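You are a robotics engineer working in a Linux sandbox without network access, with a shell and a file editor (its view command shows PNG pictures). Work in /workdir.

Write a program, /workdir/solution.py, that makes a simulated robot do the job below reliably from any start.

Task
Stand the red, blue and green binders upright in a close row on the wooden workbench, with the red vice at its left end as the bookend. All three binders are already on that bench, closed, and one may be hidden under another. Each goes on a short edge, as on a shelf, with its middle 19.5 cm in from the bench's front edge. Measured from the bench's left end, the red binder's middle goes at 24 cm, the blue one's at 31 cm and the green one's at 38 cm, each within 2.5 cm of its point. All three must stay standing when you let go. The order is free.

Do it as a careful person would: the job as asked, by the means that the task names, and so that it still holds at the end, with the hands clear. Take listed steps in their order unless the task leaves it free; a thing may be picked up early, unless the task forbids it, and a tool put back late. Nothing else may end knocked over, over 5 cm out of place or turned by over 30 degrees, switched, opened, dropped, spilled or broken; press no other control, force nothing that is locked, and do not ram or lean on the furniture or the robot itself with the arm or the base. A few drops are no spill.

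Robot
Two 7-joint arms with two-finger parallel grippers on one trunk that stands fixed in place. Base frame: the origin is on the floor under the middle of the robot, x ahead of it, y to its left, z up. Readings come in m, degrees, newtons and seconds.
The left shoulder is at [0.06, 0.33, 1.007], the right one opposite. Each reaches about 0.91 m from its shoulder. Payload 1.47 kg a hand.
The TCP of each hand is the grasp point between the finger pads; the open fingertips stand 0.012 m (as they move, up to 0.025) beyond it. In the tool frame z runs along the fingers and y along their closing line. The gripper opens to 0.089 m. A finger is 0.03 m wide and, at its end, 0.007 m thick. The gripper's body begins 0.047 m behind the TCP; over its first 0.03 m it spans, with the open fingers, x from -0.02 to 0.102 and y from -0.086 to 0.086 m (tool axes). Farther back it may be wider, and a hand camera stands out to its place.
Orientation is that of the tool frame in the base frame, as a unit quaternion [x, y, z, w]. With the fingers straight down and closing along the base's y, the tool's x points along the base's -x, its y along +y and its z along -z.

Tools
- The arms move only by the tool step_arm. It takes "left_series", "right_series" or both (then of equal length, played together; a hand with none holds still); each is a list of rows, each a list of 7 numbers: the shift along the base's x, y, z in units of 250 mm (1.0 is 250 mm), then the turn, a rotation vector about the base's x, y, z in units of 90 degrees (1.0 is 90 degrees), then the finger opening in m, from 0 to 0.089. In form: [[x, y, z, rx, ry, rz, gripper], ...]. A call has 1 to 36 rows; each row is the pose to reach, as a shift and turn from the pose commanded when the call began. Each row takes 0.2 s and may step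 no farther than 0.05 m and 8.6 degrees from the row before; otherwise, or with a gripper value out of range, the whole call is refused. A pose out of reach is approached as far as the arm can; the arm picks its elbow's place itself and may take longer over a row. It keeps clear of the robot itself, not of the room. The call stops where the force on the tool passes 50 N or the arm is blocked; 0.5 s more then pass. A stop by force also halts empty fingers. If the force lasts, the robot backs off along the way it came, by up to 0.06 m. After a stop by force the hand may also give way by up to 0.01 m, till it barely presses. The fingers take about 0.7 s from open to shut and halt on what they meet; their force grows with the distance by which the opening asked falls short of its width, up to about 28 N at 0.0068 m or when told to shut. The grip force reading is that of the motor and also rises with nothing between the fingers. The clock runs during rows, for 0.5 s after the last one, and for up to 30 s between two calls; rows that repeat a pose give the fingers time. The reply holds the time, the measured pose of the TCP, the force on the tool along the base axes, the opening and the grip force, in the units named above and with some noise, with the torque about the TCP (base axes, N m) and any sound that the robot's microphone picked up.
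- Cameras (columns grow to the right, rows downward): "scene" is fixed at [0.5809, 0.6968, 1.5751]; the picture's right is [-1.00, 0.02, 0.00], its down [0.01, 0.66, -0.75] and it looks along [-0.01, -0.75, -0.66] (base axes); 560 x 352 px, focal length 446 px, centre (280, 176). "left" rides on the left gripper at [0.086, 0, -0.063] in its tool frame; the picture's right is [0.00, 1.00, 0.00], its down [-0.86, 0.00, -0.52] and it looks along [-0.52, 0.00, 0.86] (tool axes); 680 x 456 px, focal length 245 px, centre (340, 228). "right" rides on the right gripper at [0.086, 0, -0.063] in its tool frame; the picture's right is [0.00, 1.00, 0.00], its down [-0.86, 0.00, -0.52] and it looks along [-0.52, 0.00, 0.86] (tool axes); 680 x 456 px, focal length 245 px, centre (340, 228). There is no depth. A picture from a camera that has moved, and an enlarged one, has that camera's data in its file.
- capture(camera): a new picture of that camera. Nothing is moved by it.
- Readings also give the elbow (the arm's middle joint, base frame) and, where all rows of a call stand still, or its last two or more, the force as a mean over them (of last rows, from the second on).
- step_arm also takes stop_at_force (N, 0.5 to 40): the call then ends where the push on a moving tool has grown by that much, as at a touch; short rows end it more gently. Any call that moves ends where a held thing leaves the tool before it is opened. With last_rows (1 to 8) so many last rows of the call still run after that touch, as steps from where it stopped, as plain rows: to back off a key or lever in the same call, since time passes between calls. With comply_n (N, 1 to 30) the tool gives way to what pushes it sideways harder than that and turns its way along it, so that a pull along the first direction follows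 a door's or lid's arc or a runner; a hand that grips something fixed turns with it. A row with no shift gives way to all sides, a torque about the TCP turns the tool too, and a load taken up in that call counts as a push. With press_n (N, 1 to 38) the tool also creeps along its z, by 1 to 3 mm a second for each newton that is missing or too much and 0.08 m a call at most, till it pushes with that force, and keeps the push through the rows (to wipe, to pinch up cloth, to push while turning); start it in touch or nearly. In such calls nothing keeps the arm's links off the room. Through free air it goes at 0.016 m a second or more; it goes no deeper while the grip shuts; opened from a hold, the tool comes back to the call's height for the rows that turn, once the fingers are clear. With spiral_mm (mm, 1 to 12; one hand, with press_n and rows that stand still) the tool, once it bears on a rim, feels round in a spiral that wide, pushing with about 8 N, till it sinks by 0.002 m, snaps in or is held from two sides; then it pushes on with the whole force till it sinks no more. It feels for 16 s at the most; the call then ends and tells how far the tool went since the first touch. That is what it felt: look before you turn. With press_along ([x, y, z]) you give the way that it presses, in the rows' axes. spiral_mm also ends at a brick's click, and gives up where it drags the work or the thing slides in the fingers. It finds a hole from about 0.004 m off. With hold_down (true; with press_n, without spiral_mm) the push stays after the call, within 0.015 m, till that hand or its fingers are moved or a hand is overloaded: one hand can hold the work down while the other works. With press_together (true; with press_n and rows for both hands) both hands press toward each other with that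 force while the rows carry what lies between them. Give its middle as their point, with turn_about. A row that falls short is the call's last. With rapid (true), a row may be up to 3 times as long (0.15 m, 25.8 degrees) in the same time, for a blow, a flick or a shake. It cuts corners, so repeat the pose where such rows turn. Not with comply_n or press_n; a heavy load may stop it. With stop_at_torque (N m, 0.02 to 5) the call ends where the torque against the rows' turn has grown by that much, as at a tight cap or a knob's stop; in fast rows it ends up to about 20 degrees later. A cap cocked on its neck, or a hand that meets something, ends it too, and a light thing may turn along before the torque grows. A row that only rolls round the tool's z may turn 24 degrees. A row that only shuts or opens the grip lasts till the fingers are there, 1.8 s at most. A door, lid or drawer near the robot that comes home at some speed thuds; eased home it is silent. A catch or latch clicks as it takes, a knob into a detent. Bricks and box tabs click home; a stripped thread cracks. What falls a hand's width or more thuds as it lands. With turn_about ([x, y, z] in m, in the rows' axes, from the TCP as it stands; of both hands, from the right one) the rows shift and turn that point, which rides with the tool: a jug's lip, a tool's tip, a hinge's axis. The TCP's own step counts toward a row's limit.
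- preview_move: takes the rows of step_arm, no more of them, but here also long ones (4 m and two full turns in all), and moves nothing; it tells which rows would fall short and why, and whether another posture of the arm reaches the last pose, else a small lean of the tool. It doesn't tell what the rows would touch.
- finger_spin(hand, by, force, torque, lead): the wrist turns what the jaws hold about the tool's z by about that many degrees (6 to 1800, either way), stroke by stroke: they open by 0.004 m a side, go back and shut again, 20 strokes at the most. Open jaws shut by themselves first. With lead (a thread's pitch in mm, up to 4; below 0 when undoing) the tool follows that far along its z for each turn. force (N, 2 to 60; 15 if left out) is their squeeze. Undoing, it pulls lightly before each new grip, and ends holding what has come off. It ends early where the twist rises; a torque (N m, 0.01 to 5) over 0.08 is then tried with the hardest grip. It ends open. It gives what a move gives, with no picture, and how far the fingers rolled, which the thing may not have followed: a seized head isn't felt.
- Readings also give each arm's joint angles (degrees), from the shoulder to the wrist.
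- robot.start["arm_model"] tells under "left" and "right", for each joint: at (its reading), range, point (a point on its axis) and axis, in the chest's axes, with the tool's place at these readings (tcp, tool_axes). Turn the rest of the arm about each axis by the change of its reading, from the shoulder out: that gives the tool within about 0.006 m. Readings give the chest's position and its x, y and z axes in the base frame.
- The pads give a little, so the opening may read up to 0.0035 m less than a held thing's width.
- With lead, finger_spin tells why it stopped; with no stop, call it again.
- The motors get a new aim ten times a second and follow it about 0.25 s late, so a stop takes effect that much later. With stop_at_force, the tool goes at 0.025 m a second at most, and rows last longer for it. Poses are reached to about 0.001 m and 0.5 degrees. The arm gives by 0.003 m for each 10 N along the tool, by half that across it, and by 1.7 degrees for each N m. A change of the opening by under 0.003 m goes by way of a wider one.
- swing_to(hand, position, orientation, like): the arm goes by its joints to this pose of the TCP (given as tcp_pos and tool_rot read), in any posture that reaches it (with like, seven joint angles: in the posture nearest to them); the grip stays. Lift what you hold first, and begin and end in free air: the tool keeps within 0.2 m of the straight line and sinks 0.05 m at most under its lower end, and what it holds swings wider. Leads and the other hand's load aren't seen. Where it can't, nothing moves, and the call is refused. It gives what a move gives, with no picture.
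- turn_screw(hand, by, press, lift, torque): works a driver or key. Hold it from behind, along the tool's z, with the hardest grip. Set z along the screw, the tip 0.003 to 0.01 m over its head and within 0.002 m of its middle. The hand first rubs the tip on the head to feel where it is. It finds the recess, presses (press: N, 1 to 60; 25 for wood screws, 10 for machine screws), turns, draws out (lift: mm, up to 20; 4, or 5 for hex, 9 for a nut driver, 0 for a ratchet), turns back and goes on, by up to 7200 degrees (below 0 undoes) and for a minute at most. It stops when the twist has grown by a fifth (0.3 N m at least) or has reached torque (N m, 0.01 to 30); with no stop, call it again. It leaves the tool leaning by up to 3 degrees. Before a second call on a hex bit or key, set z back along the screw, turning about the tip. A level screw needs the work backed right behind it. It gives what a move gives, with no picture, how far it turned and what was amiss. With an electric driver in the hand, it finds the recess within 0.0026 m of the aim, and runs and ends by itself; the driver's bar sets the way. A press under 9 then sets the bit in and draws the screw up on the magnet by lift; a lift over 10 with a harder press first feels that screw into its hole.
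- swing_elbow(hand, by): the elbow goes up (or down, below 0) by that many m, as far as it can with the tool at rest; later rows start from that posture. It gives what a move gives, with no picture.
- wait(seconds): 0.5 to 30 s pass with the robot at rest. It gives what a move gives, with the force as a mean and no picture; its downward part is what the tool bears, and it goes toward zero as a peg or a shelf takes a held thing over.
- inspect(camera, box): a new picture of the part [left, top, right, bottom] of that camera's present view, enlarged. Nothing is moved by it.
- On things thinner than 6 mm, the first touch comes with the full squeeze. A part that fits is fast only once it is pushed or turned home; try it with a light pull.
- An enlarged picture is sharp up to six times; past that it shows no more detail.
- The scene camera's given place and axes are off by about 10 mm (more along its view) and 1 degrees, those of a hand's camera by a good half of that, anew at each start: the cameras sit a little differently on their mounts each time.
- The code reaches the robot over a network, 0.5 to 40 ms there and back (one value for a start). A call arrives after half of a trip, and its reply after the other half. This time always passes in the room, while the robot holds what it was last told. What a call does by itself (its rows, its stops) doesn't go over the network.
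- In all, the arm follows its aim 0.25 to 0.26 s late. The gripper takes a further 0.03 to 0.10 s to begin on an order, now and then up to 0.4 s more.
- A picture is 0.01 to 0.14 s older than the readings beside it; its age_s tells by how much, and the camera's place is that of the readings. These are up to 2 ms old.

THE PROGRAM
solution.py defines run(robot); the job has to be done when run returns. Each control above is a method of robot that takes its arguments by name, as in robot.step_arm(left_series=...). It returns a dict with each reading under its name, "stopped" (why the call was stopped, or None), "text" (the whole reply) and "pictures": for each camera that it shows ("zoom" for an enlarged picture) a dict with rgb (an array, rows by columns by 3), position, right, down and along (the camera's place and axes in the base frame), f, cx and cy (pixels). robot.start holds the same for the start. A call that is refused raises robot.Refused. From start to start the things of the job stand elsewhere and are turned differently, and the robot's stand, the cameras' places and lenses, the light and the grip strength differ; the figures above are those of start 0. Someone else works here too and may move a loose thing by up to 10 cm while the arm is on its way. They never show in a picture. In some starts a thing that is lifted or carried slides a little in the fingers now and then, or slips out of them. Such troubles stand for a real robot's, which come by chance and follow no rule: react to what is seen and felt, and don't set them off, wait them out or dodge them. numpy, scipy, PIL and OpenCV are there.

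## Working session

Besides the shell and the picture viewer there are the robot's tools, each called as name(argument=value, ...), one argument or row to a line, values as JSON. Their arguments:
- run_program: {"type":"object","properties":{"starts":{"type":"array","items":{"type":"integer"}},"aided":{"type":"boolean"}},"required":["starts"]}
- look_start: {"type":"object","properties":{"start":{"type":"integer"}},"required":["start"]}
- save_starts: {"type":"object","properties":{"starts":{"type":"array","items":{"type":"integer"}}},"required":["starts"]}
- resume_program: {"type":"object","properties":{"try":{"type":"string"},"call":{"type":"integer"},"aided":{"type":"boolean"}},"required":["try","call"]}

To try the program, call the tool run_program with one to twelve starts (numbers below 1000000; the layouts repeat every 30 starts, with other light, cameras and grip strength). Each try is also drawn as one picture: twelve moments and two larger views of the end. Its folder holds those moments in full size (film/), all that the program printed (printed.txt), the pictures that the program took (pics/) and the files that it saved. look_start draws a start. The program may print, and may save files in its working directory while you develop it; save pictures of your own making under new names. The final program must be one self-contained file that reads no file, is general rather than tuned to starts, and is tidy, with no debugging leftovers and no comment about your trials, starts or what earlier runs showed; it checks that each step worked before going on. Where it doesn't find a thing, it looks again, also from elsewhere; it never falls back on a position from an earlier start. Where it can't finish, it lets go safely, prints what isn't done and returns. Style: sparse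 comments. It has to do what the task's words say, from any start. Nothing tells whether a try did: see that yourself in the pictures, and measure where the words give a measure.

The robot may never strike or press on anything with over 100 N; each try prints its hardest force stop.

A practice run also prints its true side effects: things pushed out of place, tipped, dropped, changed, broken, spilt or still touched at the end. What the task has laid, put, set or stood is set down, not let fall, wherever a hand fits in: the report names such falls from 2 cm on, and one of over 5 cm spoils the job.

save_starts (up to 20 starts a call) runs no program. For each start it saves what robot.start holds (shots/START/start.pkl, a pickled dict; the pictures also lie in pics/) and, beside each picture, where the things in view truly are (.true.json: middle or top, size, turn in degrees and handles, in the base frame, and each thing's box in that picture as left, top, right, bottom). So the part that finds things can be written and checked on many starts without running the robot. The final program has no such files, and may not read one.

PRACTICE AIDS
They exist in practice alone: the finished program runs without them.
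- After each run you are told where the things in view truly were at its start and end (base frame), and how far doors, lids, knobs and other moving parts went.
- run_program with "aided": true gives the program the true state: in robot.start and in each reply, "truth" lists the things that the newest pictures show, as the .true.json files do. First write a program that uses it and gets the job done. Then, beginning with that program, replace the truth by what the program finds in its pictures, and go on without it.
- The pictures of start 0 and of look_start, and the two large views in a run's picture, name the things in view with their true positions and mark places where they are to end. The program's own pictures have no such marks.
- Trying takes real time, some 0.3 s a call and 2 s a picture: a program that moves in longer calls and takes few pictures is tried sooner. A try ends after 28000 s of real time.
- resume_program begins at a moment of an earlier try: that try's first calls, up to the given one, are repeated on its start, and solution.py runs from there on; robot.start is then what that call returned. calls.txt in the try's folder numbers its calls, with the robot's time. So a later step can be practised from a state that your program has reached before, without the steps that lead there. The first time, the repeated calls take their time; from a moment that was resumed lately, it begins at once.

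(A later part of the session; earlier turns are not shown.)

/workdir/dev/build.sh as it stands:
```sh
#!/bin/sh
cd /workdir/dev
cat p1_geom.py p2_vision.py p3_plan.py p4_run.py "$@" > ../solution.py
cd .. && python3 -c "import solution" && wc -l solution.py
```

```bash
cd /workdir; cat dev/p2_vision.py
```

```text
# ---------------------------------------------------------------- pictures

GREY, DARK, WOOD, RED, BLUE, GREEN, UNSEEN = range(7)
LABELS = {"wood": WOOD, "red": RED, "blue": BLUE, "green": GREEN}
CONTRAST = {"wood": (1, 0, -1.15), "red": (1, -1.5, 0), "blue": (-1.5, 0, 1), "green": (-0.75, 1, -0.75)}
FACES = [(axis, side) for axis in range(3) for side in (-1, 1)]
PAGES = [(0, -1), (1, 1)]
COVER = 4 * HALF[0] * HALF[1]
FLIPS = [np.eye(4), turn(X, 180), turn(Y, 180), turn(Z, 180)]


def face_samples(spacing):
    points, normals, areas, pages = [], [], [], []
    for axis, side in FACES:
        counts = [1 if k == axis else max(2, round(2 * HALF[k] / spacing)) for k in range(3)]
        ticks = [[side * HALF[k]] if k == axis else ((np.arange(n) + 0.5) * 2 / n - 1) * HALF[k]
                 for k, n in enumerate(counts)]
        face = list(grid(*ticks))
        points += face
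        normals += [side * np.eye(3)[axis]] * len(face)
        areas += [4 * HALF.prod() / HALF[axis] / len(face)] * len(face)
        pages += [(axis, side) in PAGES] * len(face)
    return np.array(points), np.array(normals), np.array(areas), np.array(pages)


COARSE, FINE = face_samples(0.045), face_samples(0.012)


class Camera:
    """What is learnt about a hand camera: the error of its mount and how warm wood looks in it."""

    def __init__(self, rgb):
        self.error = np.eye(4)
        r, _, b = np.moveaxis(cv2.GaussianBlur(rgb, (0, 0), 1.5) + 4.0, 2, 0)
        warmth = np.log(r / b)
        warmth = warmth[(warmth > -0.3) & (warmth < 0.7) & (r > 60)]
        self.wood = 0.22
        for _ in range(8):
            cold, warm = warmth[warmth < self.wood], warmth[warmth >= self.wood]
            if cold.size and warm.size:
                self.wood = 0.4 * np.median(cold) + 0.6 * np.median(warm)


class View:
    def __init__(self, camera, picture):
        axes = Rotation.from_matrix(np.column_stack([picture[k] for k in ("right", "down", "along")]))
        self.camera, self.given = camera, pose(axes.as_matrix(), picture["position"])
        self.f, self.centre = picture["f"], np.array([picture["cx"], picture["cy"]]) - 0.5
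        rgb = cv2.GaussianBlur(np.asarray(picture["rgb"], np.float32), (0, 0), 0.7)
        self.contrast = {name: rgb @ np.float32(weights) for name, weights in CONTRAST.items()}
        r, g, b = np.moveaxis(rgb + 4, 2, 0)
        self.labels = np.select(
            [(r > 1.8 * g) & (r > 1.8 * b), (b > 1.35 * g) & (b > 1.8 * r), (g > 1.35 * r) & (g > 1.22 * b),
             r + g + b < 150, np.log(r / b) > camera.wood],
            [RED, BLUE, GREEN, DARK, WOOD], GREY)
        self.place(np.eye(4))

    def place(self, bench):
        self.T = inv(bench) @ self.given @ self.camera.error
        self.eye = self.T[:3, 3]

    def project(self, points):
        local = (points - self.eye) @ self.T[:3, :3]
        return self.centre + self.f * local[..., :2] / np.maximum(local[..., 2:], 1e-3)

    def read(self, labels, pixels):
        col, row = np.moveaxis(np.rint(np.clip(pixels, -1, 9999)).astype(int), -1, 0)
        inside = (col >= 0) & (row >= 0) & (col < labels.shape[1]) & (row < labels.shape[0])
        return np.where(inside, labels[row * inside, col * inside], UNSEEN)

    def silhouette(self, box):
        outline = np.clip(self.project(box.corners()), -20000, 20000).astype(np.int32)
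        return cv2.fillConvexPoly(np.zeros(self.labels.shape, np.uint8), cv2.convexHull(outline), 1) > 0

    def lookalikes(self, name):
        """Where the vice or the bins may have a binder's colour."""
        return (self.labels == LABELS[name]) & (self.silhouette(BINS) | (self.silhouette(VICE) & (name == "red")))

    def find_edge(self, name, at, normal, reach):
        """Where the named colour ends along the normals through these pixels, and whether it does."""
        steps = np.arange(-reach - 4, reach + 4.01, 0.5)
        line = at[:, None] + steps[:, None] * normal[:, None]
        labels = self.read(self.labels, line)
        own, seen = labels == LABELS[name], labels != UNSEEN
        k = np.arange(8, len(steps) - 8)
        ends = (own[:, k] & own[:, k - 2] & own[:, k - 4] & ~own[:, k + 1] & ~own[:, k + 3] & ~own[:, k + 5]
                & seen[:, k + 8])
        best = k[np.argmin(np.where(ends, np.abs(steps[k]), np.inf), axis=1)]
        profile = map_coordinates(self.contrast[name], [line[..., 1], line[..., 0]], order=1, mode="nearest")
        window = best[:, None] + np.arange(-6, 7)
        fall = np.maximum(np.take_along_axis(-np.gradient(profile, axis=1), window, 1), 0) ** 3 + 1e-9
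        offset = (fall * steps[window]).sum(axis=1) / fall.sum(axis=1)
        return at + offset[:, None] * normal, ends.any(axis=1)


class Edges:
    """Points on a thing's edges, paired with the places where the views show these edges."""

    def __init__(self):
        self.parts, self.expected = [], np.zeros(3)

    def add(self, view, name, labels, T, points, run, inward, reach, boxes):
        world, inward = apply(T, points), T[:3, :3] @ inward
        at = view.project(world)
        normal = (view.project(world + 0.002 * T[:3, run]) - at) @ np.array([[0, 1], [-1, 0]])
        normal /= np.maximum(norm(normal, axis=1, keepdims=True), 1e-9)
        scale = np.sum(normal * (at - view.project(world + 0.002 * inward)), axis=1, keepdims=True) / 0.002
        normal *= np.where(scale < 0, -1, 1)
        # An edge can be found only where a few pixels of the face beside it show.
        strip = 3.5 / np.maximum(np.abs(scale), 1)
        visible = (strip[:, 0] < 0.04) & (view.read(view.labels, at) != UNSEEN)
        for box in boxes:
            visible &= ~box.hides(view.eye, world) & ~box.hides(view.eye, world + strip * inward)
        pixels, found = view.find_edge(name, at, normal, reach)
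        self.expected[run] += np.sum(visible & (found | (view.read(labels, at + 3 * normal) != UNSEEN)))
        keep = found & visible
        if keep.sum() >= 2:
            self.parts.append((view, points[keep], pixels[keep], normal[keep], run))

    def misses(self, T):
        return np.concatenate([np.zeros(0)] + [np.sum((view.project(apply(T, points)) - pixels) * normals, axis=1)
                                               for view, points, pixels, normals, _ in self.parts])

    def met(self, T):
        """The share of edge points that lie where T puts them, along x or y, whichever is worse."""
        runs = np.array([run for _, points, _, _, run in self.parts for _ in points], int)
        hits = np.bincount(runs, np.abs(self.misses(T)) < 1.2, 3)
        return (hits / np.maximum(self.expected, 8))[:2].min()


def bench_edges(views, binders, reach):
    edges, boxes = Edges(), binders + [VICE, BINS]
    front, end = np.outer(np.arange(0.2, 1.4, 0.01), -Y), np.outer(np.arange(0.14, 0.4, 0.005), X)
    for view in views:
        # Seen from outside, the wood of the top runs on down the side of the slab.
        if view.eye[0] > -0.015:
            edges.add(view, "wood", view.labels, np.eye(4), front, 1, X, reach, boxes)
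        if view.eye[1] < 0.015:
            edges.add(view, "wood", view.labels, np.eye(4), end, 0, -Y, reach, boxes)
    return edges


def find_bench(views):
    """The bench's rough pose in the base frame, or None."""
    cell = 0.005
    xs, ys = np.arange(0.2, 1.6, cell), np.arange(1.1, -1.6, -cell)
    plane = grid(xs, ys, [BENCH_HEIGHT]).reshape(len(xs), len(ys), 3)
    size = (round(BENCH_LENGTH / cell), round(BENCH_DEPTH / cell))
    best, bench = 0.1 / cell ** 2, None
    for view in views:
        view.place(np.eye(4))
    for yaw in np.arange(-10, 10.1, 0.5):
        labels = np.array([view.read(view.labels, view.project(apply(turn(Z, yaw), plane))) for view in views])
        votes = np.float32((labels == WOOD).sum(axis=0) - (labels == GREY).sum(axis=0))
        total = cv2.boxFilter(votes, -1, size, anchor=(0, 0), normalize=False, borderType=cv2.BORDER_CONSTANT)
        if total.max() > best:
            best, corner = total.max(), plane[np.unravel_index(total.argmax(), total.shape)]
            bench = turn(Z, yaw) @ shift(corner)
    return bench


def at_rest(T):
    level, thickness = levelled(T), 2 * HALF[2]
    return resting(level, *T[:2, 3], thickness * max(0, round(underside(level) / thickness)))


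class Search:
    """Looks for one binder: roughly by the areas of its colour, then exactly by its edges."""

    # Roll, pitch, height of the support and doubt about the roll.
    RESTING = [(0, 0, 0, 0), (0, 0, 0.05, 0), (0, 0, 0.1, 0), (90, 0, 0, 0), (0, 90, 0, 0)]
    LEANING = [(45, 0, 0, 25), (135, 0, 0, 25)]

    def __init__(self, views, colour, binders):
        self.views, self.colour = views, colour
        self.others = [Box(T) for other, T in binders.items() if other != colour]
        self.labels = [np.where(view.lookalikes(colour), UNSEEN, view.labels) for view in views]
        self.random = np.random.default_rng(0)
        # What each label is worth on a cover, on any narrow side, and on the pages.
        self.worth = np.array([[-0.6, -0.2, -1.5, -0.6, -0.6, -0.6, 0],
                               [0.0, -0.2, -1.5, -0.6, -0.6, -0.6, 0],
                               [0.3, -0.2, -0.5, -0.6, -0.6, -0.6, 0]])
        self.worth[:, LABELS[colour]] = 1, 1, -1

    def score(self, poses, exact=False):
        """In covers seen squarely; `exact` tells the pages from the spine and foot."""
        points, normals, areas, pages = FINE if exact else COARSE
        kind = 2 * pages if exact else 1 * (normals[:, 2] == 0)
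        axes = np.swapaxes(poses[:, :3, :3], 1, 2)
        points, normals = points @ axes + poses[:, None, :3, 3], normals @ axes
        total = np.zeros(len(poses))
        for view, labels in zip(self.views, self.labels):
            ray = view.eye - points
            weight = areas * np.sum(ray * normals, axis=-1) * 0.25 / norm(ray, axis=-1) ** 3
            which, sample = np.nonzero(weight > 0)
            facing = points[which, sample]
            worth = self.worth[kind[sample], view.read(labels, view.project(facing))]
            for box in self.others:
                worth[box.hides(view.eye, facing)] = 0
            total += np.bincount(which, worth * weight[which, sample], len(poses))
        return total / COVER

    def spills(self, T):
        """Whether patches of the binder's colour run on beyond T."""
        area = 0
        for view, labels in zip(self.views, self.labels):
            inside = view.silhouette(Box(T, HALF + 0.007))
            patches = cv2.connectedComponents(np.uint8(labels == LABELS[self.colour]))[1]
            beyond = np.isin(patches, np.unique(patches[inside & (patches > 0)])) & ~inside
            area += beyond.sum() * (norm(T[:3, 3] - view.eye) / view.f) ** 2
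        return area > 0.02 * COVER

    def climb(self, poses, rows, spread):
        rows = rows + self.random.normal(size=rows.shape) * spread
        for _ in range(9):
            best = rows[np.argsort(-self.score(poses(rows)))[:20]]
            spread = 0.68 * spread
            rows = np.vstack([best, np.repeat(best, 12, axis=0) + self.random.normal(size=(240, len(spread))) * spread])
        return poses(best[:1])[0]

    def guesses(self, ways):
        """The best-scoring pose for each way that a binder can lie."""
        for roll, pitch, height, doubt in ways:
            def poses(rows):
                T = np.tile(np.eye(4), (len(rows), 1, 1))
                T[:, :3, :3] = Rotation.from_euler("ZYX", rows[:, 2:], degrees=True).as_matrix()
                T[:, :2, 3], T[:, 2, 3] = rows[:, :2], height + extent(T)[:, 2]
                return T

            level = height + extent(turn(Y, pitch) @ turn(X, roll))[2]
            spots = self.random.uniform((-0.15, -1.25, level), (0.45, -0.05, level), (20000, 3))
            votes = sum(view.read(labels, view.project(spots)) == LABELS[self.colour]
                        for view, labels in zip(self.views, self.labels))
            if votes.sum() >= 10:
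                count = 1500 if doubt else 600
                seeds = spots[self.random.choice(len(spots), count, p=votes ** 2 / np.sum(votes ** 2)), :2]
                rows = np.column_stack([seeds, self.random.uniform(-90, 90, count), np.tile([pitch, roll], (count, 1))])
                yield self.climb(poses, rows, np.array([0.05, 0.05, 20, 0.25 * doubt, doubt]))

    def best_flip(self, T, like):
        options = np.array([T @ flip for flip in FLIPS])
        return options[np.argmax(self.score(options, True) - 0.0002 * np.array([angle(o, like) for o in options]))]

    def edges(self, T, reach):
        edges = Edges()
        for view, labels in zip(self.views, self.labels):
            eye = apply(inv(T), view.eye)
            facing = [(axis, side) for axis, side in FACES if side * eye[axis] > HALF[axis]]
            coloured = [face for face in facing if face not in PAGES]
            for (axis, side), (border, sign) in itertools.product(coloured, FACES):
                if border == axis or (border, sign) in coloured:
                    continue
                # The covers are rounded, and the pages begin a cover's thickness in.
                deep, short = (0.004, 0.001) if (border, sign) in facing else (0.0015, 0.0015)
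                run = 3 - axis - border
                points = np.zeros((int(HALF[run] / 0.004), 3))
                points[:, axis], points[:, border] = side * (HALF[axis] - deep), sign * (HALF[border] - short)
                points[:, run] = np.linspace(0.007 - HALF[run], HALF[run] - 0.007, len(points))
                edges.add(view, self.colour, labels, T, points, run, -sign * np.eye(3)[border], reach,
                          self.others + [VICE])
        return edges

    def fit(self, T, plane=None):
        """Fit to the edges, freely or within the xy plane of a frame. Gives the pose and the share met."""
        freedoms = np.eye(6) if plane is None else np.kron(np.eye(2), plane[:3, :3])[:, [0, 1, 5]]
        for reach in (9, 5, 3):
            edges, start = self.edges(T, reach), T

            def misses(x):
                return np.concatenate([edges.misses(nudged(start, freedoms @ x)), np.repeat([40, 8], 3) * (freedoms @ x)])

            x = least_squares(misses, np.zeros(freedoms.shape[1]), loss="cauchy", f_scale=reach / 4, x_scale=0.01).x
            T = nudged(start, freedoms @ x)
        return T, edges.met(T)

    def settle(self, T, like):
        """The fitted pose near T: square on its support, unless the edges clearly say otherwise."""
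        T = self.best_flip(T, like)
        square, met = self.fit(at_rest(T), np.eye(4))
        if met < 0.85:
            loose, met_loose = self.fit(square if is_level(T) else T)
            if met_loose > met + 0.15 and not is_level(loose) and self.can_rest(loose):
                return loose, met_loose
        return square, met

    def can_rest(self, T):
        """It must not be inside another binder, and if it leans, it must lean on something."""
        if gap(SKIN, [T], self.others + [BENCH]) < -0.012:
            return False
        return is_level(T) or (underside(T) < 0.06 and gap(SKIN, [T], self.others + [VICE, BINS]) < 0.012)

    def rough(self):
        """The pose of a binder that is at rest and in plain view, or None."""
        poses = np.array([self.best_flip(T, np.eye(4)) for T in self.guesses(self.RESTING)])
        scores = self.score(poses, True) if len(poses) else np.zeros(1)
        return poses[scores.argmax()] if scores.max() > 0.4 else None

    def locate(self, expected, thorough):
        """The binder's pose, or None where the views don't settle it."""
        found = []
        if expected is not None:
            T, met = self.settle(expected, expected)
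            if met > 0.5 and not self.spills(T):
                return T
            if not thorough and not self.spills(expected):
                return None
            found.append((T, met))
        like = np.eye(4) if expected is None else expected
        found += [self.settle(T, like) for T in self.guesses(self.RESTING + self.LEANING)]
        rated = [(self.score(T[None], True)[0] + 0.2 * met + 0.03 * is_level(T), T) for T, met in found
                 if met > 0.4 and self.can_rest(T) and not self.spills(T)]
        return max(rated, key=lambda entry: entry[0])[1] if rated else None

    def track(self, expected):
        """The pose of a held binder, which can only slide and pivot between the pads, or None."""
        def poses(rows):
            return np.array([expected @ nudge([x, y, 0, 0, 0, twist]) for x, y, twist in rows])

        T, met = self.fit(expected, expected)
        if met < 0.4 or self.spills(T):
            T, met = self.fit(self.climb(poses, np.zeros((400, 3)), np.array([0.025, 0.025, 0.25])), expected)
        return T if met >= 0.4 and not self.spills(T) else None


def calibrate(views, cameras, bench, binders):
    """Fit the cameras' mounts, the bench and the binders together. Gives the bench, or None if it fits badly."""
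    def planar(T, x):
        return nudged(T, [x[0], x[1], 0, 0, 0, x[2]])

    for reach in (14, 9, 5, 3, 3):
        for view in views:
            view.place(bench)
        rim, outlines = bench_edges(views, [Box(T) for T in binders.values()], reach), {}
        for colour, T in binders.items():
            search = Search(views, colour, binders)
            binders[colour] = search.best_flip(T, T)
            outlines[colour] = search.edges(binders[colour], reach)
        errors, start, poses = [camera.error for camera in cameras], bench, dict(binders)

        def misses(x):
            nonlocal bench
            bench = planar(start, x[:3])
            for camera, error, six in zip(cameras, errors, x[3:15].reshape(2, 6)):
                camera.error = error @ nudge(six)
            for view in views:
                view.place(bench)
            for (colour, T), three in zip(poses.items(), x[15:].reshape(-1, 3)):
                binders[colour] = planar(T, three)
            return np.concatenate([rim.misses(np.eye(4)), 30 * x] + [outlines[c].misses(binders[c]) for c in poses])

        misses(least_squares(misses, np.zeros(15 + 3 * len(poses)), loss="cauchy", f_scale=reach / 4,
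                             x_scale=0.01, max_nfev=20).x)
    agreed = rim.met(np.eye(4)) > 0.35 and all(outlines[c].met(T) > 0.5 for c, T in binders.items())
    return bench if agreed else None
```

```bash
cd /workdir; cat dev/p3_plan.py
```

```text
# ---------------------------------------------------------------- plans

OPEN, NARROW, RELEASE = 0.089, 0.062, 0.009
BITE, OVERHANG, SKIM, TOUCHING = 0.022, 0.046, 0.002, -0.0035
LEVEL_HAND = pose(np.column_stack([Z, -Y, X]))
SIDE = {"left": 1, "right": -1}


def hand_pose(position, yaw, pitch, roll):
    """With all angles zero the fingers point into the bench and the camera is on top."""
    return shift(position) @ turn(Z, yaw) @ turn(Y, pitch) @ turn(X, roll) @ LEVEL_HAND


def attitude(T):
    return Rotation.from_matrix((T @ inv(LEVEL_HAND))[:3, :3]).as_euler("ZYX", degrees=True)


def lookout(eye, tilt=0, twist=0, rise=0):
    """The hand's pose that has its camera at `eye`, looking down."""
    return shift(eye) @ turn(X, tilt) @ turn(Z, twist) @ turn(Y, 58.8 - rise) @ LEVEL_HAND @ shift(-0.086, 0, 0.063)


POSTS = {"left": lookout((-0.05, -0.02, 0.53), -25, 0, 8), "right": lookout((-0.05, -0.88, 0.53), 25, 0, 8)}


def route(hand, T):
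    """From the hand's post to T, by way of the air in front of the bench."""
    x, y, z = T[:3, 3]
    start, end, front = attitude(POSTS[hand]), attitude(T), min(x, -0.08)
    return [POSTS[hand], hand_pose((front, y, 0.38), *(start + end) / 2),
            hand_pose((front, y, min(z + 0.1, 0.3)), *end), T]


def hand_skin(opening):
    inner = opening / 2
    fingers = [grid((-0.015, 0.015), (-inner - thick, -inner, inner, inner + thick), [z])
               for z, thick in ((0.013, 0.007), (-0.005, 0.009), (-0.023, 0.012), (-0.035, 0.019))]
    body = grid(np.linspace(-0.02, 0.102, 5), np.linspace(-inner - 0.042, inner + 0.042, 7), (-0.047, -0.077))
    wrist = grid((-0.045, 0, 0.045), (-0.06, 0, 0.06), np.linspace(-0.1, -0.3, 6))
    return np.concatenate(fingers + [body, wrist])


def is_clear(points, path, boxes):
    return gap(points, densify(path, 0.015, 5), boxes) > TOUCHING


def is_flat(T):
    return lean(T, 2) < 3


def is_standing(T):
    return lean(T, 1) < 3 and underside(T) < 0.01


def lies_on(upper, lower):
    """Whether one binder covers more than the rim of another."""
    inside = Box(shift(0, 0, 0.02) @ lower, HALF - (0.012, 0.012, 0))
    return is_flat(lower) and underside(upper) > lower[2, 3] and gap(SKIN, [upper], [inside]) < 0


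def upright(x, y, height, pitch=0):
    """A binder on its foot just over (x, y, height), tipped about the back edge of that foot."""
    return shift(x + HALF[0], y, height + SKIM) @ turn(Y, pitch) @ shift(-HALF[0], 0, HALF[1]) @ turn(X, 90)


@dataclass
class Plan:
    colour: str
    hand: str
    manner: tuple
    opening: float
    entry: np.ndarray
    whole_way: list


@dataclass
class Carry(Plan):
    grasp: np.ndarray
    legs: list


@dataclass
class Push(Plan):
    behind: np.ndarray
    stroke: list
    direction: np.ndarray


def back_off(tool):
    return tool @ shift(0, 0, -0.06)


def lift_off(tool, direction):
    clear = shift(0.006 * Z - 0.012 * direction) @ tool
    return [clear, shift(0.07 * Z) @ clear]


class Planner:
    """Proposes moves in which neither hand nor binder meets anything, the best first."""

    def __init__(self, binders, robot_y):
        self.binders, self.robot_y = binders, robot_y

    def obstacles(self, colour):
        return [BENCH, VICE, BINS] + [Box(T) for other, T in self.binders.items() if other != colour]

    def options(self, colour):
        T = self.binders[colour]
        covers = [other for other, upper in self.binders.items() if lies_on(upper, T)]
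        for other in covers:
            yield from self.uncovering(colour, other)
        if not covers:
            yield from self.carries(colour)
            yield from self.pulls(colour)

    def tracks(self, colour, T):
        """Ways to the binder's place, as legs, each with whether the binder can stand at its end.

        The grip can't hold a binder level by its edge, so the binder skims its support as it rolls upright,
        and steps down from another binder tipped, with its weight nearer under the fingers.
        """
        (x, y), (goal_x, goal_y) = T[:2, 3], PLACES[colour]
        height = 2 * HALF[2] * round(underside(T) / (2 * HALF[2]))
        pitch, lane = (25 if height > 0 else 0), max(x, 0.05)
        angles = Rotation.from_matrix(T[:3, :3]).as_euler("ZYX", degrees=True)
        for aside in (0, -0.04, 0.04, -0.09):
            raised = upright(x if pitch else lane, y + aside, height, pitch)
            roll = []
            for share in np.linspace(0, 1, 7):
                turned = angles + (np.array([0, pitch, 90]) - angles) * (share ** 2, share ** 2, share)
                centre = T[:2, 3] + share ** 2 * (raised[:2, 3] - T[:2, 3])
                roll.append(resting(pose(Rotation.from_euler("ZYX", turned, degrees=True).as_matrix()),
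                                    *centre, height + SKIM))
            slide = [([upright(lane, goal_y, 0)], True), ([upright(goal_x, goal_y, 0)], True)]
            if not pitch:
                yield [(roll, True)] + slide
                continue
            for landing in goal_y - np.array([0.09, 0.04, 0]):
                step = [upright(lane, landing, height, pitch), upright(lane, landing, 0, pitch)]
                straighten = [upright(lane, landing, 0, share * pitch) for share in (0.5, 0)]
                yield [(roll, False), (step, False), (straighten, True)] + slide

    def carries(self, colour):
        actual, obstacles = self.binders[colour], self.obstacles(colour)
        # Relabel the binder so that x points away from the robot and y to the end that is to be on top.
        flip = max(FLIPS, key=lambda flip: 3 * np.sign((actual @ flip)[0, 0]) + 2 * (actual @ flip)[2, 1] + flip[1, 1])
        T = actual @ flip
        if T[0, 0] < 0.6:
            return
        tracks = (legs for legs in self.tracks(colour, T)
                  if is_clear(SKIN, [T] + [P for leg, _ in legs for P in leg], obstacles[1:]))
        # How far toward the top, and how slanted. The hand on the side of the foot has the easier roll.
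        holds = [(0.07, 0), (0.07, -15)] if underside(T) > HALF[2] else [(0, 0), (0, -15), (0.03, -30), (0.07, -15)]
        hands = sorted(HANDS, key=lambda hand: SIDE[hand] * (T[1, 1] + T[1, 3] - self.robot_y))
        for legs in itertools.islice(tracks, 2):
            for hand, (up, slant) in itertools.product(hands, holds):
                grasp = hand_pose((BITE - HALF[0], up, 0), slant, 0, -90)
                entry, carried = back_off(T @ grasp), [P @ grasp for leg, _ in legs for P in leg]
                coming, going = route(hand, entry) + [T @ grasp], route(hand, back_off(carried[-1]))[::-1]
                deepest = coming + [T @ grasp @ shift(0, 0, 0.007)]
                opening = next((o for o in (OPEN, NARROW) if is_clear(hand_skin(o), deepest, obstacles + [Box(T)])), 0)
                if (opening and is_clear(hand_skin(2 * HALF[2]), carried, obstacles)
                        and is_clear(hand_skin(2 * HALF[2] + RELEASE), carried[-1:] + going, obstacles)):
                    yield Carry(colour, hand, (up, slant), opening, entry, coming[1:] + carried + going, flip @ grasp,
                                [([P @ flip for P in leg], steady) for leg, steady in legs])

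    def supports(self, colour, T):
        return [lower for other, lower in self.binders.items() if other != colour and lies_on(T, lower)]

    def pulls(self, colour):
        """Draw a flat binder forward till a finger fits under its edge."""
        T = self.binders[colour]
        ledge = min([0] + [Box(lower).corners()[:, 0].min() for lower in self.supports(colour, T)])
        k = np.argmax(np.abs(T[0, :2]))
        forward = -np.sign(T[0, k]) * T[:3, k]
        length = T[0, 3] + HALF[k] * forward[0] - ledge + OVERHANG
        if length > 0.002:
            length = max(length, 0.01)
            yield from self.pushes(colour, forward, length / -forward[0])
            yield from self.pushes(colour, -X, length)

    def uncovering(self, colour, cover):
        upper, lower = self.binders[cover], self.binders[colour]
        direction = Y * np.sign(upper[1, 3] - lower[1, 3])
        length = extent(upper)[1] + extent(lower)[1] - abs(upper[1, 3] - lower[1, 3])
        yield from self.pushes(cover, direction, length)

    def pushes(self, colour, direction, length):
        """Slide a flat binder with the open fingers, reaching down behind it."""
        T, obstacles = self.binders[colour], self.obstacles(colour)
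        moved = shift(length * direction) @ T
        below = self.supports(colour, moved)
        borne = underside(T) < HALF[2] or any(Box(P).clearance(moved[:3, 3] - 0.05 * Z) < -0.02 for P in below)
        balanced = np.mean([P[0, 3] for P in below + [moved]]) > 0.02
        if not (is_flat(T) and borne and balanced and is_clear(SKIN, [T, moved], obstacles[1:])):
            return
        k = np.argmax(np.abs(direction @ T[:3, :2]))
        back = -np.sign(direction @ T[:3, k]) * T[:3, k]
        hands = sorted(HANDS, key=lambda hand: SIDE[hand] * (self.robot_y - T[1, 3]))
        for pitch, hand in itertools.product((65, 55, 45), hands):
            depth, slope = 0.012 * pitch / 65, np.radians(pitch)
            offset = HALF[k] + (0.015 + depth * np.cos(slope)) / np.sin(slope)
            touch = hand_pose(T[:3, 3] + offset * back + (HALF[2] - depth) * Z,
                              np.degrees(np.arctan2(back[1], back[0])), pitch, 0)
            behind, end = shift(0.012 * back) @ touch, shift(length * direction) @ touch
            entry, leaving = shift(0.055 * Z) @ behind, lift_off(end, direction)
            way = [behind, touch, end] + leaving + route(hand, leaving[-1])[::-1]
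            if is_clear(hand_skin(OPEN), route(hand, entry) + way, obstacles):
                # An arm that straightens fully can lock, so it must be able to reach a little farther.
                spare = shift(0.015 * X) @ entry
                yield Push(colour, hand, (pitch,), OPEN, entry, route(hand, spare)[1:] + way, behind, [touch, end],
                           direction)
```

```bash
cd /workdir; cat dev/p4_run.py; cat dev/dbg.py; cat dev/sl.sh
```

```text
# ---------------------------------------------------------------- the robot

POSTURE = [25, -10, -5, 80, -12, 87, 20]


class Trouble(Exception):
    pass


class Rig:
    """The robot, addressed in the bench frame."""

    def __init__(self, robot):
        self.robot, self.reading = robot, robot.start
        self.bench, self.cameras = np.eye(4), {}
        self.opening = dict.fromkeys(HANDS, OPEN)

    def tool(self, hand):
        rotation = Rotation.from_quat(self.reading[f"{hand}_tool_rot"]).as_matrix()
        return inv(self.bench) @ pose(rotation, self.reading[f"{hand}_tcp_pos"])

    def width(self, hand):
        return self.reading[f"{hand}_grip_width"]

    def holds(self, hand):
        return self.opening[hand] == 0 and abs(self.width(hand) - 2 * HALF[2]) < 0.006

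    def series(self, hand, start, path):
        axes = self.bench[:3, :3]
        rows = [[*axes @ (T[:3, 3] - start[:3, 3]) / 0.25, *axes @ rotvec(start, T) / (np.pi / 2), self.opening[hand]]
                for T in path]
        return {f"{hand}_series": np.array(rows).tolist()}

    def can_follow(self, hand, path):
        start = self.tool(hand)
        try:
            return "fall short" not in self.robot.preview_move(**self.series(hand, start, path))["text"]
        except self.robot.Refused:
            return False

    def attempt(self, hand, path, step=0.03, degrees=6, hold=1, **options):
        """Move through the poses. Gives why the hand didn't get through, or None."""
        poses = densify([self.tool(hand)] + path, step, degrees)
        poses += poses[-1:] * hold
        for k in range(0, len(poses) - 1, 36):
            self.reading = self.robot.step_arm(**self.series(hand, poses[k], poses[k + 1:k + 37]), **options)
            if self.reading["stopped"]:
                return self.reading["stopped"]
            if "out of reach" in self.reading["text"]:
                return f"the {hand} hand fell short"
        return None

    def move(self, hand, path, **options):
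        fault = self.attempt(hand, path, **options)
        if fault:
            raise Trouble(fault)

    def grip(self, hand, opening):
        self.opening[hand] = opening
        self.attempt(hand, [self.tool(hand)], hold=2)

    def swing(self, hand, T):
        """To a pose high over the bench, in the arm's usual posture where that is possible."""
        target = self.bench @ T
        try:
            self.reading = self.robot.swing_to(hand=hand, position=target[:3, 3].tolist(), like=POSTURE,
                                               orientation=Rotation.from_matrix(target[:3, :3]).as_quat().tolist())
        except self.robot.Refused:
            self.attempt(hand, [T])

    def view(self, hand):
        picture = self.robot.capture(camera=hand)["pictures"][hand]
        if hand not in self.cameras:
            self.cameras[hand] = Camera(picture["rgb"])
        view = View(self.cameras[hand], picture)
        view.place(self.bench)
        return view


# ---------------------------------------------------------------- the job

OTHER = {"left": "right", "right": "left"}
CLOSE_ENOUGH, ALLOWED = 0.012, 0.025


class Job:
    def __init__(self, robot):
        self.rig = Rig(robot)
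        self.binders, self.seen = {}, set()
        self.failures = Counter()

    def run(self):
        self.find_workplace()
        for _ in range(16):
            self.survey()
            plan = self.choose()
            if plan is None:
                return
            try:
                self.carry_out(plan)
            except Trouble as trouble:
                print(f"Trouble with the {plan.colour} binder: {trouble}")
                self.failures[plan.colour, plan.hand, plan.manner] += 1
            self.withdraw(plan.hand)
        self.survey()

    def miss(self, colour):
        """How far a binder stands from its place; infinite unless it is seen standing in line."""
        T = self.binders.get(colour)
        if colour not in self.seen or not is_standing(T) or abs(T[1, 0]) > 0.12:
            return np.inf
        return norm(T[:2, 3] - PLACES[colour])

    # Looking

    def find_workplace(self):
        rig = self.rig
        for x, y, tilt in ((0.55, 0.3, 0), (0.5, 0.42, 15), (0.6, 0.22, 0)):
            rig.bench, rig.cameras, views = np.eye(4), {}, []
            for hand in HANDS:
                rig.swing(hand, lookout((x, y * SIDE[hand], 1.45), -tilt * SIDE[hand]))
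                views.append(rig.view(hand))
            bench = find_bench(views)
            if bench is None:
                continue
            rig.bench, self.binders = bench, {}
            for view in views:
                view.place(bench)
            for colour in PLACES:
                T = Search(views, colour, self.binders).rough()
                if T is not None:
                    self.binders[colour] = T
            for hand, along in (("left", -0.2), ("right", -0.75)):
                for T in (lookout((0.01, along, 0.5), 0, 40), lookout((0.02, along, 0.47), -15 * SIDE[hand], -40)):
                    rig.attempt(hand, [T])
                    views.append(rig.view(hand))
                rig.attempt(hand, [POSTS[hand]])
                views.append(rig.view(hand))
            bench = calibrate(views, list(rig.cameras.values()), bench, self.binders)
            if bench is not None:
                rig.bench = bench
                return
        raise Trouble("the bench's edges were not found")

    def refresh(self, views, thorough):
        """Update the binders from the views. Gives the colours that the views settle."""
        settled = set()
        for colour in sorted(PLACES, key=lambda c: -self.binders.get(c, shift(-Z))[2, 3]):
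            if colour not in self.binders:
                self.assume_hidden(colour)
            T = Search(views, colour, self.binders).locate(self.binders.get(colour), thorough)
            if T is not None:
                self.binders[colour] = T
                settled.add(colour)
        return settled

    def assume_hidden(self, colour):
        """A binder that lies high with nothing known under it hides the missing one."""
        for T in list(self.binders.values()):
            if is_flat(T) and underside(T) > HALF[2] and not any(lies_on(T, P) for P in self.binders.values()):
                self.binders[colour] = shift(0, 0, -2 * HALF[2]) @ T
                return

    def is_covered(self, colour):
        return colour in self.binders and any(lies_on(T, self.binders[colour]) for T in self.binders.values())

    def survey(self):
        views = [self.rig.view(hand) for hand in HANDS]
        self.seen = self.refresh(views, thorough=True)
        for hand, eye, tilt in (("left", (0.0, -0.2, 0.5), -12), ("right", (0.0, -0.55, 0.5), 15)):
            if all(colour in self.seen or self.is_covered(colour) for colour in PLACES):
                return
            self.rig.attempt(hand, [lookout(eye, tilt, 0, 15)])
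            views.append(self.rig.view(hand))
            self.rig.attempt(hand, [POSTS[hand]])
            self.seen = self.refresh(views, thorough=True)

    def track(self, plan, grasp):
        """The grasp as the free hand's camera shows it."""
        if not self.rig.holds(plan.hand):
            raise Trouble("it is not between the fingers")
        tool = self.rig.tool(plan.hand)
        expected = tool @ inv(grasp)
        T = Search([self.rig.view(OTHER[plan.hand])], plan.colour, self.binders).track(expected)
        self.binders[plan.colour] = T if T is not None and differs(T, expected, 0.006, 2.5) else expected
        return inv(self.binders[plan.colour]) @ tool

    # Acting

    def choose(self):
        planner = Planner(self.binders, inv(self.rig.bench)[1, 3])
        for colour in PLACES:
            if colour in self.binders and self.miss(colour) > CLOSE_ENOUGH:
                for plan in planner.options(colour):
                    if (plan.colour in self.seen and self.failures[plan.colour, plan.hand, plan.manner] < 2
                            and self.rig.can_follow(plan.hand, plan.whole_way)):
                        return plan
        return None

    def carry_out(self, plan):
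        self.rig.opening[plan.hand] = plan.opening
        self.rig.move(plan.hand, route(plan.hand, plan.entry)[1:])
        before = dict(self.binders)
        self.refresh([self.rig.view(OTHER[plan.hand])], thorough=False)
        for colour in self.seen:
            if all(differs(self.binders[colour] @ flip, before[colour], 0.008, 4) for flip in FLIPS):
                print(f"The {colour} binder has been moved; planning again.")
                return
        self.binders = before
        if isinstance(plan, Carry):
            self.carry(plan)
        else:
            self.push(plan)

    def push(self, plan):
        try:
            self.rig.move(plan.hand, [plan.behind], stop_at_force=4)
            self.rig.move(plan.hand, plan.stroke, step=0.005)
            self.binders[plan.colour] = plan.stroke[1] @ inv(plan.stroke[0]) @ self.binders[plan.colour]
        finally:
            self.rig.attempt(plan.hand, lift_off(self.rig.tool(plan.hand), plan.direction), step=0.015)

    def carry(self, plan):
        try:
            self.rig.move(plan.hand, [self.binders[plan.colour] @ plan.grasp], stop_at_force=5)
            self.rig.grip(plan.hand, 0)
            self.follow(plan)
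        finally:
            self.let_go(plan.hand)

    def follow(self, plan):
        rig, hand = self.rig, plan.hand
        grasp, steady = self.track(plan, plan.grasp), True
        for leg, ends_steady in plan.legs:
            if steady:
                if differs(grasp, plan.grasp, 0.015, 8):
                    raise Trouble("it has shifted in the fingers")
                trail = [rig.tool(hand)]
            trail += [T @ grasp for T in leg]
            try:
                rig.move(hand, [T @ grasp for T in leg], step=0.015, degrees=5, hold=2)
                previous, grasp = grasp, self.track(plan, grasp)
                if differs(grasp, previous, 0.001, 0.5):
                    rig.move(hand, [leg[-1] @ grasp], step=0.01, degrees=3, hold=2)
                    self.binders[plan.colour] = leg[-1]
            except Trouble:
                if rig.holds(hand):
                    self.retrace(hand, trail)
                    self.binders[plan.colour] = rig.tool(hand) @ inv(grasp)
                raise
            steady = ends_steady

    def retrace(self, hand, trail):
        """Take the binder back to where it last could be let go."""
        here, trail = self.rig.tool(hand), densify(trail, 0.015, 5)
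        reached = np.argmin([distance(T, here) + angle(T, here) / 300 for T in trail])
        self.rig.attempt(hand, trail[reached::-1], step=0.015, degrees=5)

    def let_go(self, hand):
        rig = self.rig
        if rig.holds(hand):
            rig.attempt(hand, [shift(0, 0, -0.02) @ rig.tool(hand)], step=0.001, stop_at_force=4)
        if rig.opening[hand] == 0 and rig.width(hand) > 0.01:
            rig.grip(hand, min(OPEN, rig.width(hand) + RELEASE))
        rig.attempt(hand, [back_off(rig.tool(hand))], step=0.015)

    def withdraw(self, hand):
        rig = self.rig
        way = route(hand, rig.tool(hand))[::-1]
        if differs(rig.tool(hand), POSTS[hand], 0.05, 10) and not rig.attempt(hand, way[1:2], hold=0):
            rig.opening[hand] = OPEN
            rig.attempt(hand, way[2:])
        if rig.tool(hand)[2, 3] < 0.34:
            rig.attempt(hand, [pose(rig.tool(hand)[:3, :3], (-0.1, rig.tool(hand)[1, 3], 0.38))])
        rig.swing(hand, POSTS[hand])
        if differs(rig.tool(hand), POSTS[hand], 0.05, 10):
            raise Trouble(f"the {hand} hand could not be drawn back")


def run(robot):
    job = Job(robot)
    try:
        job.run()
    except (Trouble, robot.Refused) as trouble:
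        print(f"Stopped: {trouble}")
    undone = [colour for colour in PLACES if job.miss(colour) > ALLOWED]
    for colour in undone:
        print(f"Not done: the {colour} binder is not seen standing in its place.")
    if not undone:
        print("All three binders stand in their places.")


import pickle, time
np.set_printoptions(precision=3, suppress=True, linewidth=220)
def log(*a):
    with open('log.txt', 'a') as f: print(*a, file=f)
def desc(T):
    return None if T is None else f"{(T[:3,3]*1000).round().astype(int)} {Rotation.from_matrix(T[:3,:3]).as_euler('ZYX',degrees=True).round().astype(int)}"
TRUTH = {}
def note(r):
    if 'truth' in r:
        for t in r['truth']:
            if t['name'] == 'fitting bench top': TRUTH['origin'] = np.array(t['top']) + (-0.325, 0.75, 0)
        TRUTH['b'] = [t for t in r['truth'] if 'binder' in t['name']]
def vs_truth(T):
    if 'origin' not in TRUTH or not TRUTH['b']: return ''
    e = min((T[:3, 3] - (np.array(t['centre']) - TRUTH['origin']) for t in TRUTH['b']), key=norm)
    return f"err {(e*1000).round().astype(int)}"
class Spy:
    def __init__(s, robot): s.r = robot; s.start = robot.start; s.Refused = robot.Refused; note(robot.start); s.n = 0; s.pics = []
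    def __getattr__(s, name):
        def call(**kw):
            s.n += 1
            try: r = getattr(s.r, name)(**kw)
            except s.Refused as e:
                log(s.n, name, 'REFUSED', e); raise
            if name == 'capture': note(r); s.pics.append((kw['camera'], s.n))
            elif name == 'preview_move': log(s.n, '  preview', list(kw)[0], r['text'][:150])
            else:
                h = kw.get('hand') or list(kw)[0].split('_')[0]
                T = inv(JOB[0].rig.bench) @ pose(Rotation.from_quat(r[h + '_tool_rot']).as_matrix(), r[h + '_tcp_pos'])
                extra = [k for k in r['text'].split('\n') if not k.startswith(('left_', 'right_', 't:', 'chest', 'stopped', 'left joints allow', 'right joints allow'))]
                log(s.n, ' ', name[:5], h[0], r['t'], (T[:3, 3] * 1000).round().astype(int), attitude(T).round().astype(int), 'F', r[h + '_ft_force'], 'w', r[h + '_grip_width'],
                    'q', np.round(r[h + '_joint angles']).astype(int), (r['stopped'] or '')[:70], extra or '')
            return r
        return call
JOB = []
_init = Job.__init__
def init(self, robot): JOB.append(self); _init(self, Spy(robot))
Job.__init__ = init
def wrap(cls, name, after):
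    f = getattr(cls, name)
    def g(self, *a, **k):
        t = time.process_time(); r = f(self, *a, **k); after(self, a, r, time.process_time() - t); return r
    setattr(cls, name, g)
def _state(self):
    pickle.dump((self.rig.bench, {h: (c.error, c.wood) for h, c in self.rig.cameras.items()}), open('calib.pkl', 'wb'))
wrap(Job, 'find_workplace', lambda s, a, r, t: (_state(s), log('BENCH', desc(s.rig.bench), (s.rig.bench[:3, 3] - TRUTH.get('origin', 0)).round(4), round(t, 1))))
wrap(Job, 'refresh', lambda s, a, r, t: log('REFRESH', len(a[0]), round(t, 1), ' | '.join(f"{c}{'' if c in r else '?'} {desc(T)} {vs_truth(T)}" for c, T in s.binders.items())))
wrap(Search, 'track', lambda s, a, r, t: log('TRACK', s.colour, 'exp', desc(a[0]), 'got', desc(r), '' if r is None else (vs_truth(r), round(s.fit(r, r)[1], 2)), round(t, 1)))
wrap(Job, 'choose', lambda s, a, r, t: log('PLAN', r and (type(r).__name__, r.colour, r.hand, r.manner, r.opening), round(t, 1)))

CALLS = []
_view = Rig.view
def view(self, hand):
    v = _view(self, hand); v.index = len(self.robot.pics) - 1; return v
Rig.view = view
_sinit = Search.__init__
def sinit(self, views, colour, binders): _sinit(self, views, colour, binders); self.B = dict(binders)
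Search.__init__ = sinit
def record(kind):
    def f(s, a, r, t):
        CALLS.append((kind, [v.index for v in s.views], s.colour, s.B, a, r, [np.array(x['centre']) - TRUTH['origin'] for x in TRUTH['b']] if 'origin' in TRUTH else None))
        pickle.dump(CALLS, open('calls.pkl', 'wb'))
    return f
wrap(Search, 'track', record('track')); wrap(Search, 'locate', record('locate'))
#!/bin/sh
for r in "$@"; do echo "== $r"; grep -v "^[0-9]* *step_\|^[0-9]* *swing\|every row" /workdir/runs/$r/log.txt | sed 's/np.float64//; s/  */ /g; s/\[ /[/g' | cut -c1-${W:-200}; done
```

```bash
cd /workdir; dev/build.sh dbg.py; ls runs | tail -5
```

```text
1080 solution.py
013_start22
013_start3
013_start5
014_start2
014_start5
```

run_program(
  starts=[22,0,1,3,4,7,8],
  aided=true,
)

```text
start 22: the program ran to its end; ended at 180 s after 94 calls; force stops 1, the hardest at 50 N; side effects: none; picture: runs/015_start22/film.png
truly, at the start (base frame, m): report binder middle [0.55, 0.08, 0.925], turned 26.0 degrees; fitting bench top top [0.805, -0.35, 0.9], turned -90.0 degrees; report binder middle [0.54, -0.205, 0.975], turned 50.0 degrees; report binder middle [0.55, -0.215, 0.925], turned 20.0 degrees; vice screw bar middle [0.4, 0.31, 0.946], turned to -0.0 degrees (shut 0.0, open 200.0); vice jaw middle [0.474, 0.31, 0.97], slid to -0.0 (shut 0.0, open 0.08)
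truly, at the end (base frame, m): report binder middle [0.676, 0.159, 1.045], turned 90.0 degrees; fitting bench top top [0.805, -0.35, 0.9], turned -90.0 degrees; report binder middle [0.675, 0.093, 1.045], turned 90.0 degrees; report binder middle [0.677, 0.018, 1.045], turned 90.0 degrees; vice jaw middle [0.474, 0.31, 0.97], slid to -0.0 (shut 0.0, open 0.08); vice screw bar middle [0.4, 0.31, 0.946], turned to -0.0 degrees (shut 0.0, open 200.0)
truly, parts that move: vice screw bar turns from 0 (shut) to 200 (open) degrees: -0 at the start, -0 to -0 on the way, -0 at the end; vice jaw slides from 0 (shut) to 80 (open) mm: -0 at the start, -0 to -0 on the way, -0 at the end
All three binders stand in their places.

start 0: the program ran to its end; ended at 184 s after 93 calls; force stops 0; side effects: none; picture: runs/015_start0/film.png
truly, at the start (base frame, m): report binder middle [0.65, 0.18, 0.925], turned 26.0 degrees; fitting bench top top [0.905, -0.25, 0.9], turned -90.0 degrees; report binder middle [0.64, -0.105, 0.975], turned 50.0 degrees; report binder middle [0.65, -0.115, 0.925], turned 20.0 degrees; vice screw bar middle [0.5, 0.41, 0.946], turned to -0.0 degrees (shut 0.0, open 200.0); vice jaw middle [0.574, 0.41, 0.97], slid to -0.0 (shut 0.0, open 0.08)
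truly, at the end (base frame, m): report binder middle [0.775, 0.263, 1.045], turned 90.0 degrees; fitting bench top top [0.905, -0.25, 0.9], turned -90.0 degrees; report binder middle [0.777, 0.191, 1.045], turned 90.0 degrees; report binder middle [0.774, 0.121, 1.045], turned 90.0 degrees; vice jaw middle [0.574, 0.41, 0.97], slid to -0.0 (shut 0.0, open 0.08); vice screw bar middle [0.5, 0.41, 0.946], turned to -0.0 degrees (shut 0.0, open 200.0)
truly, parts that move: vice screw bar turns from 0 (shut) to 200 (open) degrees: -0 at the start, -0 to -0 on the way, -0 at the end; vice jaw slides from 0 (shut) to 80 (open) mm: -0 at the start, -0 to -0 on the way, -0 at the end
All three binders stand in their places.

start 1: the program ran to its end; ended at 196 s after 99 calls; force stops 0; side effects: none; picture: runs/015_start1/film.png
truly, at the start (base frame, m): report binder middle [0.55, 0.13, 0.925], turned 26.0 degrees; fitting bench top top [0.805, -0.3, 0.9], turned -90.0 degrees; report binder middle [0.54, -0.155, 0.975], turned 50.0 degrees; report binder middle [0.55, -0.165, 0.925], turned 20.0 degrees; vice screw bar middle [0.4, 0.36, 0.946], turned to -0.0 degrees (shut 0.0, open 200.0); vice jaw middle [0.474, 0.36, 0.97], slid to -0.0 (shut 0.0, open 0.08)
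truly, at the end (base frame, m): report binder middle [0.673, 0.207, 1.045], turned 90.0 degrees; fitting bench top top [0.805, -0.3, 0.9], turned -90.0 degrees; report binder middle [0.674, 0.139, 1.045], turned 90.0 degrees; report binder middle [0.674, 0.067, 1.045], turned 90.0 degrees; vice jaw middle [0.474, 0.36, 0.97], slid to -0.0 (shut 0.0, open 0.08); vice screw bar middle [0.4, 0.36, 0.946], turned to -0.0 degrees (shut 0.0, open 200.0)
truly, parts that move: vice screw bar turns from 0 (shut) to 200 (open) degrees: -0 at the start, -0 to -0 on the way, -0 at the end; vice jaw slides from 0 (shut) to 80 (open) mm: -0 at the start, -0 to -0 on the way, -0 at the end
All three binders stand in their places.

start 3: the program ran to its end; ended at 186 s after 93 calls; force stops 0; side effects: none; picture: runs/015_start3/film.png
truly, at the start (base frame, m): report binder middle [0.6, 0.13, 0.925], turned 26.0 degrees; fitting bench top top [0.855, -0.3, 0.9], turned -90.0 degrees; report binder middle [0.59, -0.155, 0.975], turned 50.0 degrees; report binder middle [0.6, -0.165, 0.925], turned 20.0 degrees; vice screw bar middle [0.45, 0.36, 0.946], turned to -0.0 degrees (shut 0.0, open 200.0); vice jaw middle [0.525, 0.36, 0.97], slid to -0.0 (shut 0.0, open 0.08)
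truly, at the end (base frame, m): report binder middle [0.725, 0.208, 1.045], turned 90.0 degrees; fitting bench top top [0.855, -0.3, 0.9], turned -90.0 degrees; report binder middle [0.724, 0.138, 1.045], turned 89.0 degrees; report binder middle [0.723, 0.068, 1.045], turned 91.0 degrees; vice jaw middle [0.525, 0.36, 0.97], slid to -0.0 (shut 0.0, open 0.08); vice screw bar middle [0.45, 0.36, 0.946], turned to -0.0 degrees (shut 0.0, open 200.0)
truly, parts that move: vice screw bar turns from 0 (shut) to 200 (open) degrees: -0 at the start, -0 to -0 on the way, -0 at the end; vice jaw slides from 0 (shut) to 80 (open) mm: -0 at the start, -0 to -0 on the way, -0 at the end
All three binders stand in their places.

start 4: the program ran to its end; ended at 202 s after 100 calls; force stops 0; side effects: none; picture: runs/015_start4/film.png
truly, at the start (base frame, m): report binder middle [0.6, 0.08, 0.925], turned 26.0 degrees; fitting bench top top [0.855, -0.35, 0.9], turned -90.0 degrees; report binder middle [0.59, -0.205, 0.975], turned 50.0 degrees; report binder middle [0.6, -0.215, 0.925], turned 20.0 degrees; vice screw bar middle [0.45, 0.31, 0.946], turned to -0.0 degrees (shut 0.0, open 200.0); vice jaw middle [0.524, 0.31, 0.97], slid to -0.0 (shut 0.0, open 0.08)
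truly, at the end (base frame, m): report binder middle [0.726, 0.16, 1.045], turned 89.0 degrees; fitting bench top top [0.855, -0.35, 0.9], turned -90.0 degrees; report binder middle [0.726, 0.091, 1.045], turned 89.0 degrees; report binder middle [0.725, 0.02, 1.045], turned 90.0 degrees; vice jaw middle [0.524, 0.31, 0.97], slid to -0.0 (shut 0.0, open 0.08); vice screw bar middle [0.45, 0.31, 0.946], turned to -0.0 degrees (shut 0.0, open 200.0)
truly, parts that move: vice screw bar turns from 0 (shut) to 200 (open) degrees: -0 at the start, -0 to -0 on the way, -0 at the end; vice jaw slides from 0 (shut) to 80 (open) mm: -0 at the start, -0 to -0 on the way, -0 at the end
Not done: the blue binder is not seen standing in its place.

start 7: the program ran to its end; ended at 246 s after 130 calls; force stops 0; side effects: none; picture: runs/015_start7/film.png
truly, at the start (base frame, m): report binder middle [0.6, 0.18, 0.925], turned 26.0 degrees; fitting bench top top [0.855, -0.25, 0.9], turned -90.0 degrees; report binder middle [0.59, -0.105, 0.975], turned 50.0 degrees; report binder middle [0.6, -0.115, 0.925], turned 20.0 degrees; vice screw bar middle [0.45, 0.41, 0.946], turned to -0.0 degrees (shut 0.0, open 200.0); vice jaw middle [0.524, 0.41, 0.97], slid to -0.0 (shut 0.0, open 0.08)
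truly, at the end (base frame, m): report binder middle [0.726, 0.257, 1.045], turned 89.0 degrees; fitting bench top top [0.855, -0.25, 0.9], turned -90.0 degrees; report binder middle [0.742, 0.19, 1.045], turned 92.0 degrees; report binder middle [0.729, 0.116, 1.045], turned 90.0 degrees; vice jaw middle [0.524, 0.41, 0.97], slid to -0.0 (shut 0.0, open 0.08); vice screw bar middle [0.45, 0.41, 0.946], turned to -0.0 degrees (shut 0.0, open 200.0)
truly, parts that move: vice screw bar turns from 0 (shut) to 200 (open) degrees: -0 at the start, -0 to -0 on the way, -0 at the end; vice jaw slides from 0 (shut) to 80 (open) mm: -0 at the start, -0 to -0 on the way, -0 at the end
Trouble with the green binder: the right hand fell short
All three binders stand in their places.

start 8: the program ran to its end; ended at 192 s after 96 calls; force stops 0; side effects: none; picture: runs/015_start8/film.png
truly, at the start (base frame, m): report binder middle [0.65, 0.13, 0.925], turned 26.0 degrees; fitting bench top top [0.905, -0.3, 0.9], turned -90.0 degrees; report binder middle [0.64, -0.155, 0.975], turned 50.0 degrees; report binder middle [0.65, -0.165, 0.925], turned 20.0 degrees; vice screw bar middle [0.5, 0.36, 0.946], turned to -0.0 degrees (shut 0.0, open 200.0); vice jaw middle [0.575, 0.36, 0.97], slid to -0.0 (shut 0.0, open 0.08)
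truly, at the end (base frame, m): report binder middle [0.777, 0.209, 1.045], turned 89.0 degrees; fitting bench top top [0.905, -0.3, 0.9], turned -90.0 degrees; report binder middle [0.775, 0.145, 1.045], turned 91.0 degrees; report binder middle [0.774, 0.075, 1.045], turned 90.0 degrees; vice jaw middle [0.575, 0.36, 0.97], slid to -0.0 (shut 0.0, open 0.08); vice screw bar middle [0.5, 0.36, 0.946], turned to -0.0 degrees (shut 0.0, open 200.0)
truly, parts that move: vice screw bar turns from 0 (shut) to 200 (open) degrees: -0 at the start, -0 to -0 on the way, -0 at the end; vice jaw slides from 0 (shut) to 80 (open) mm: -0 at the start, -0 to -0 on the way, -0 at the end
All three binders stand in their places.
```

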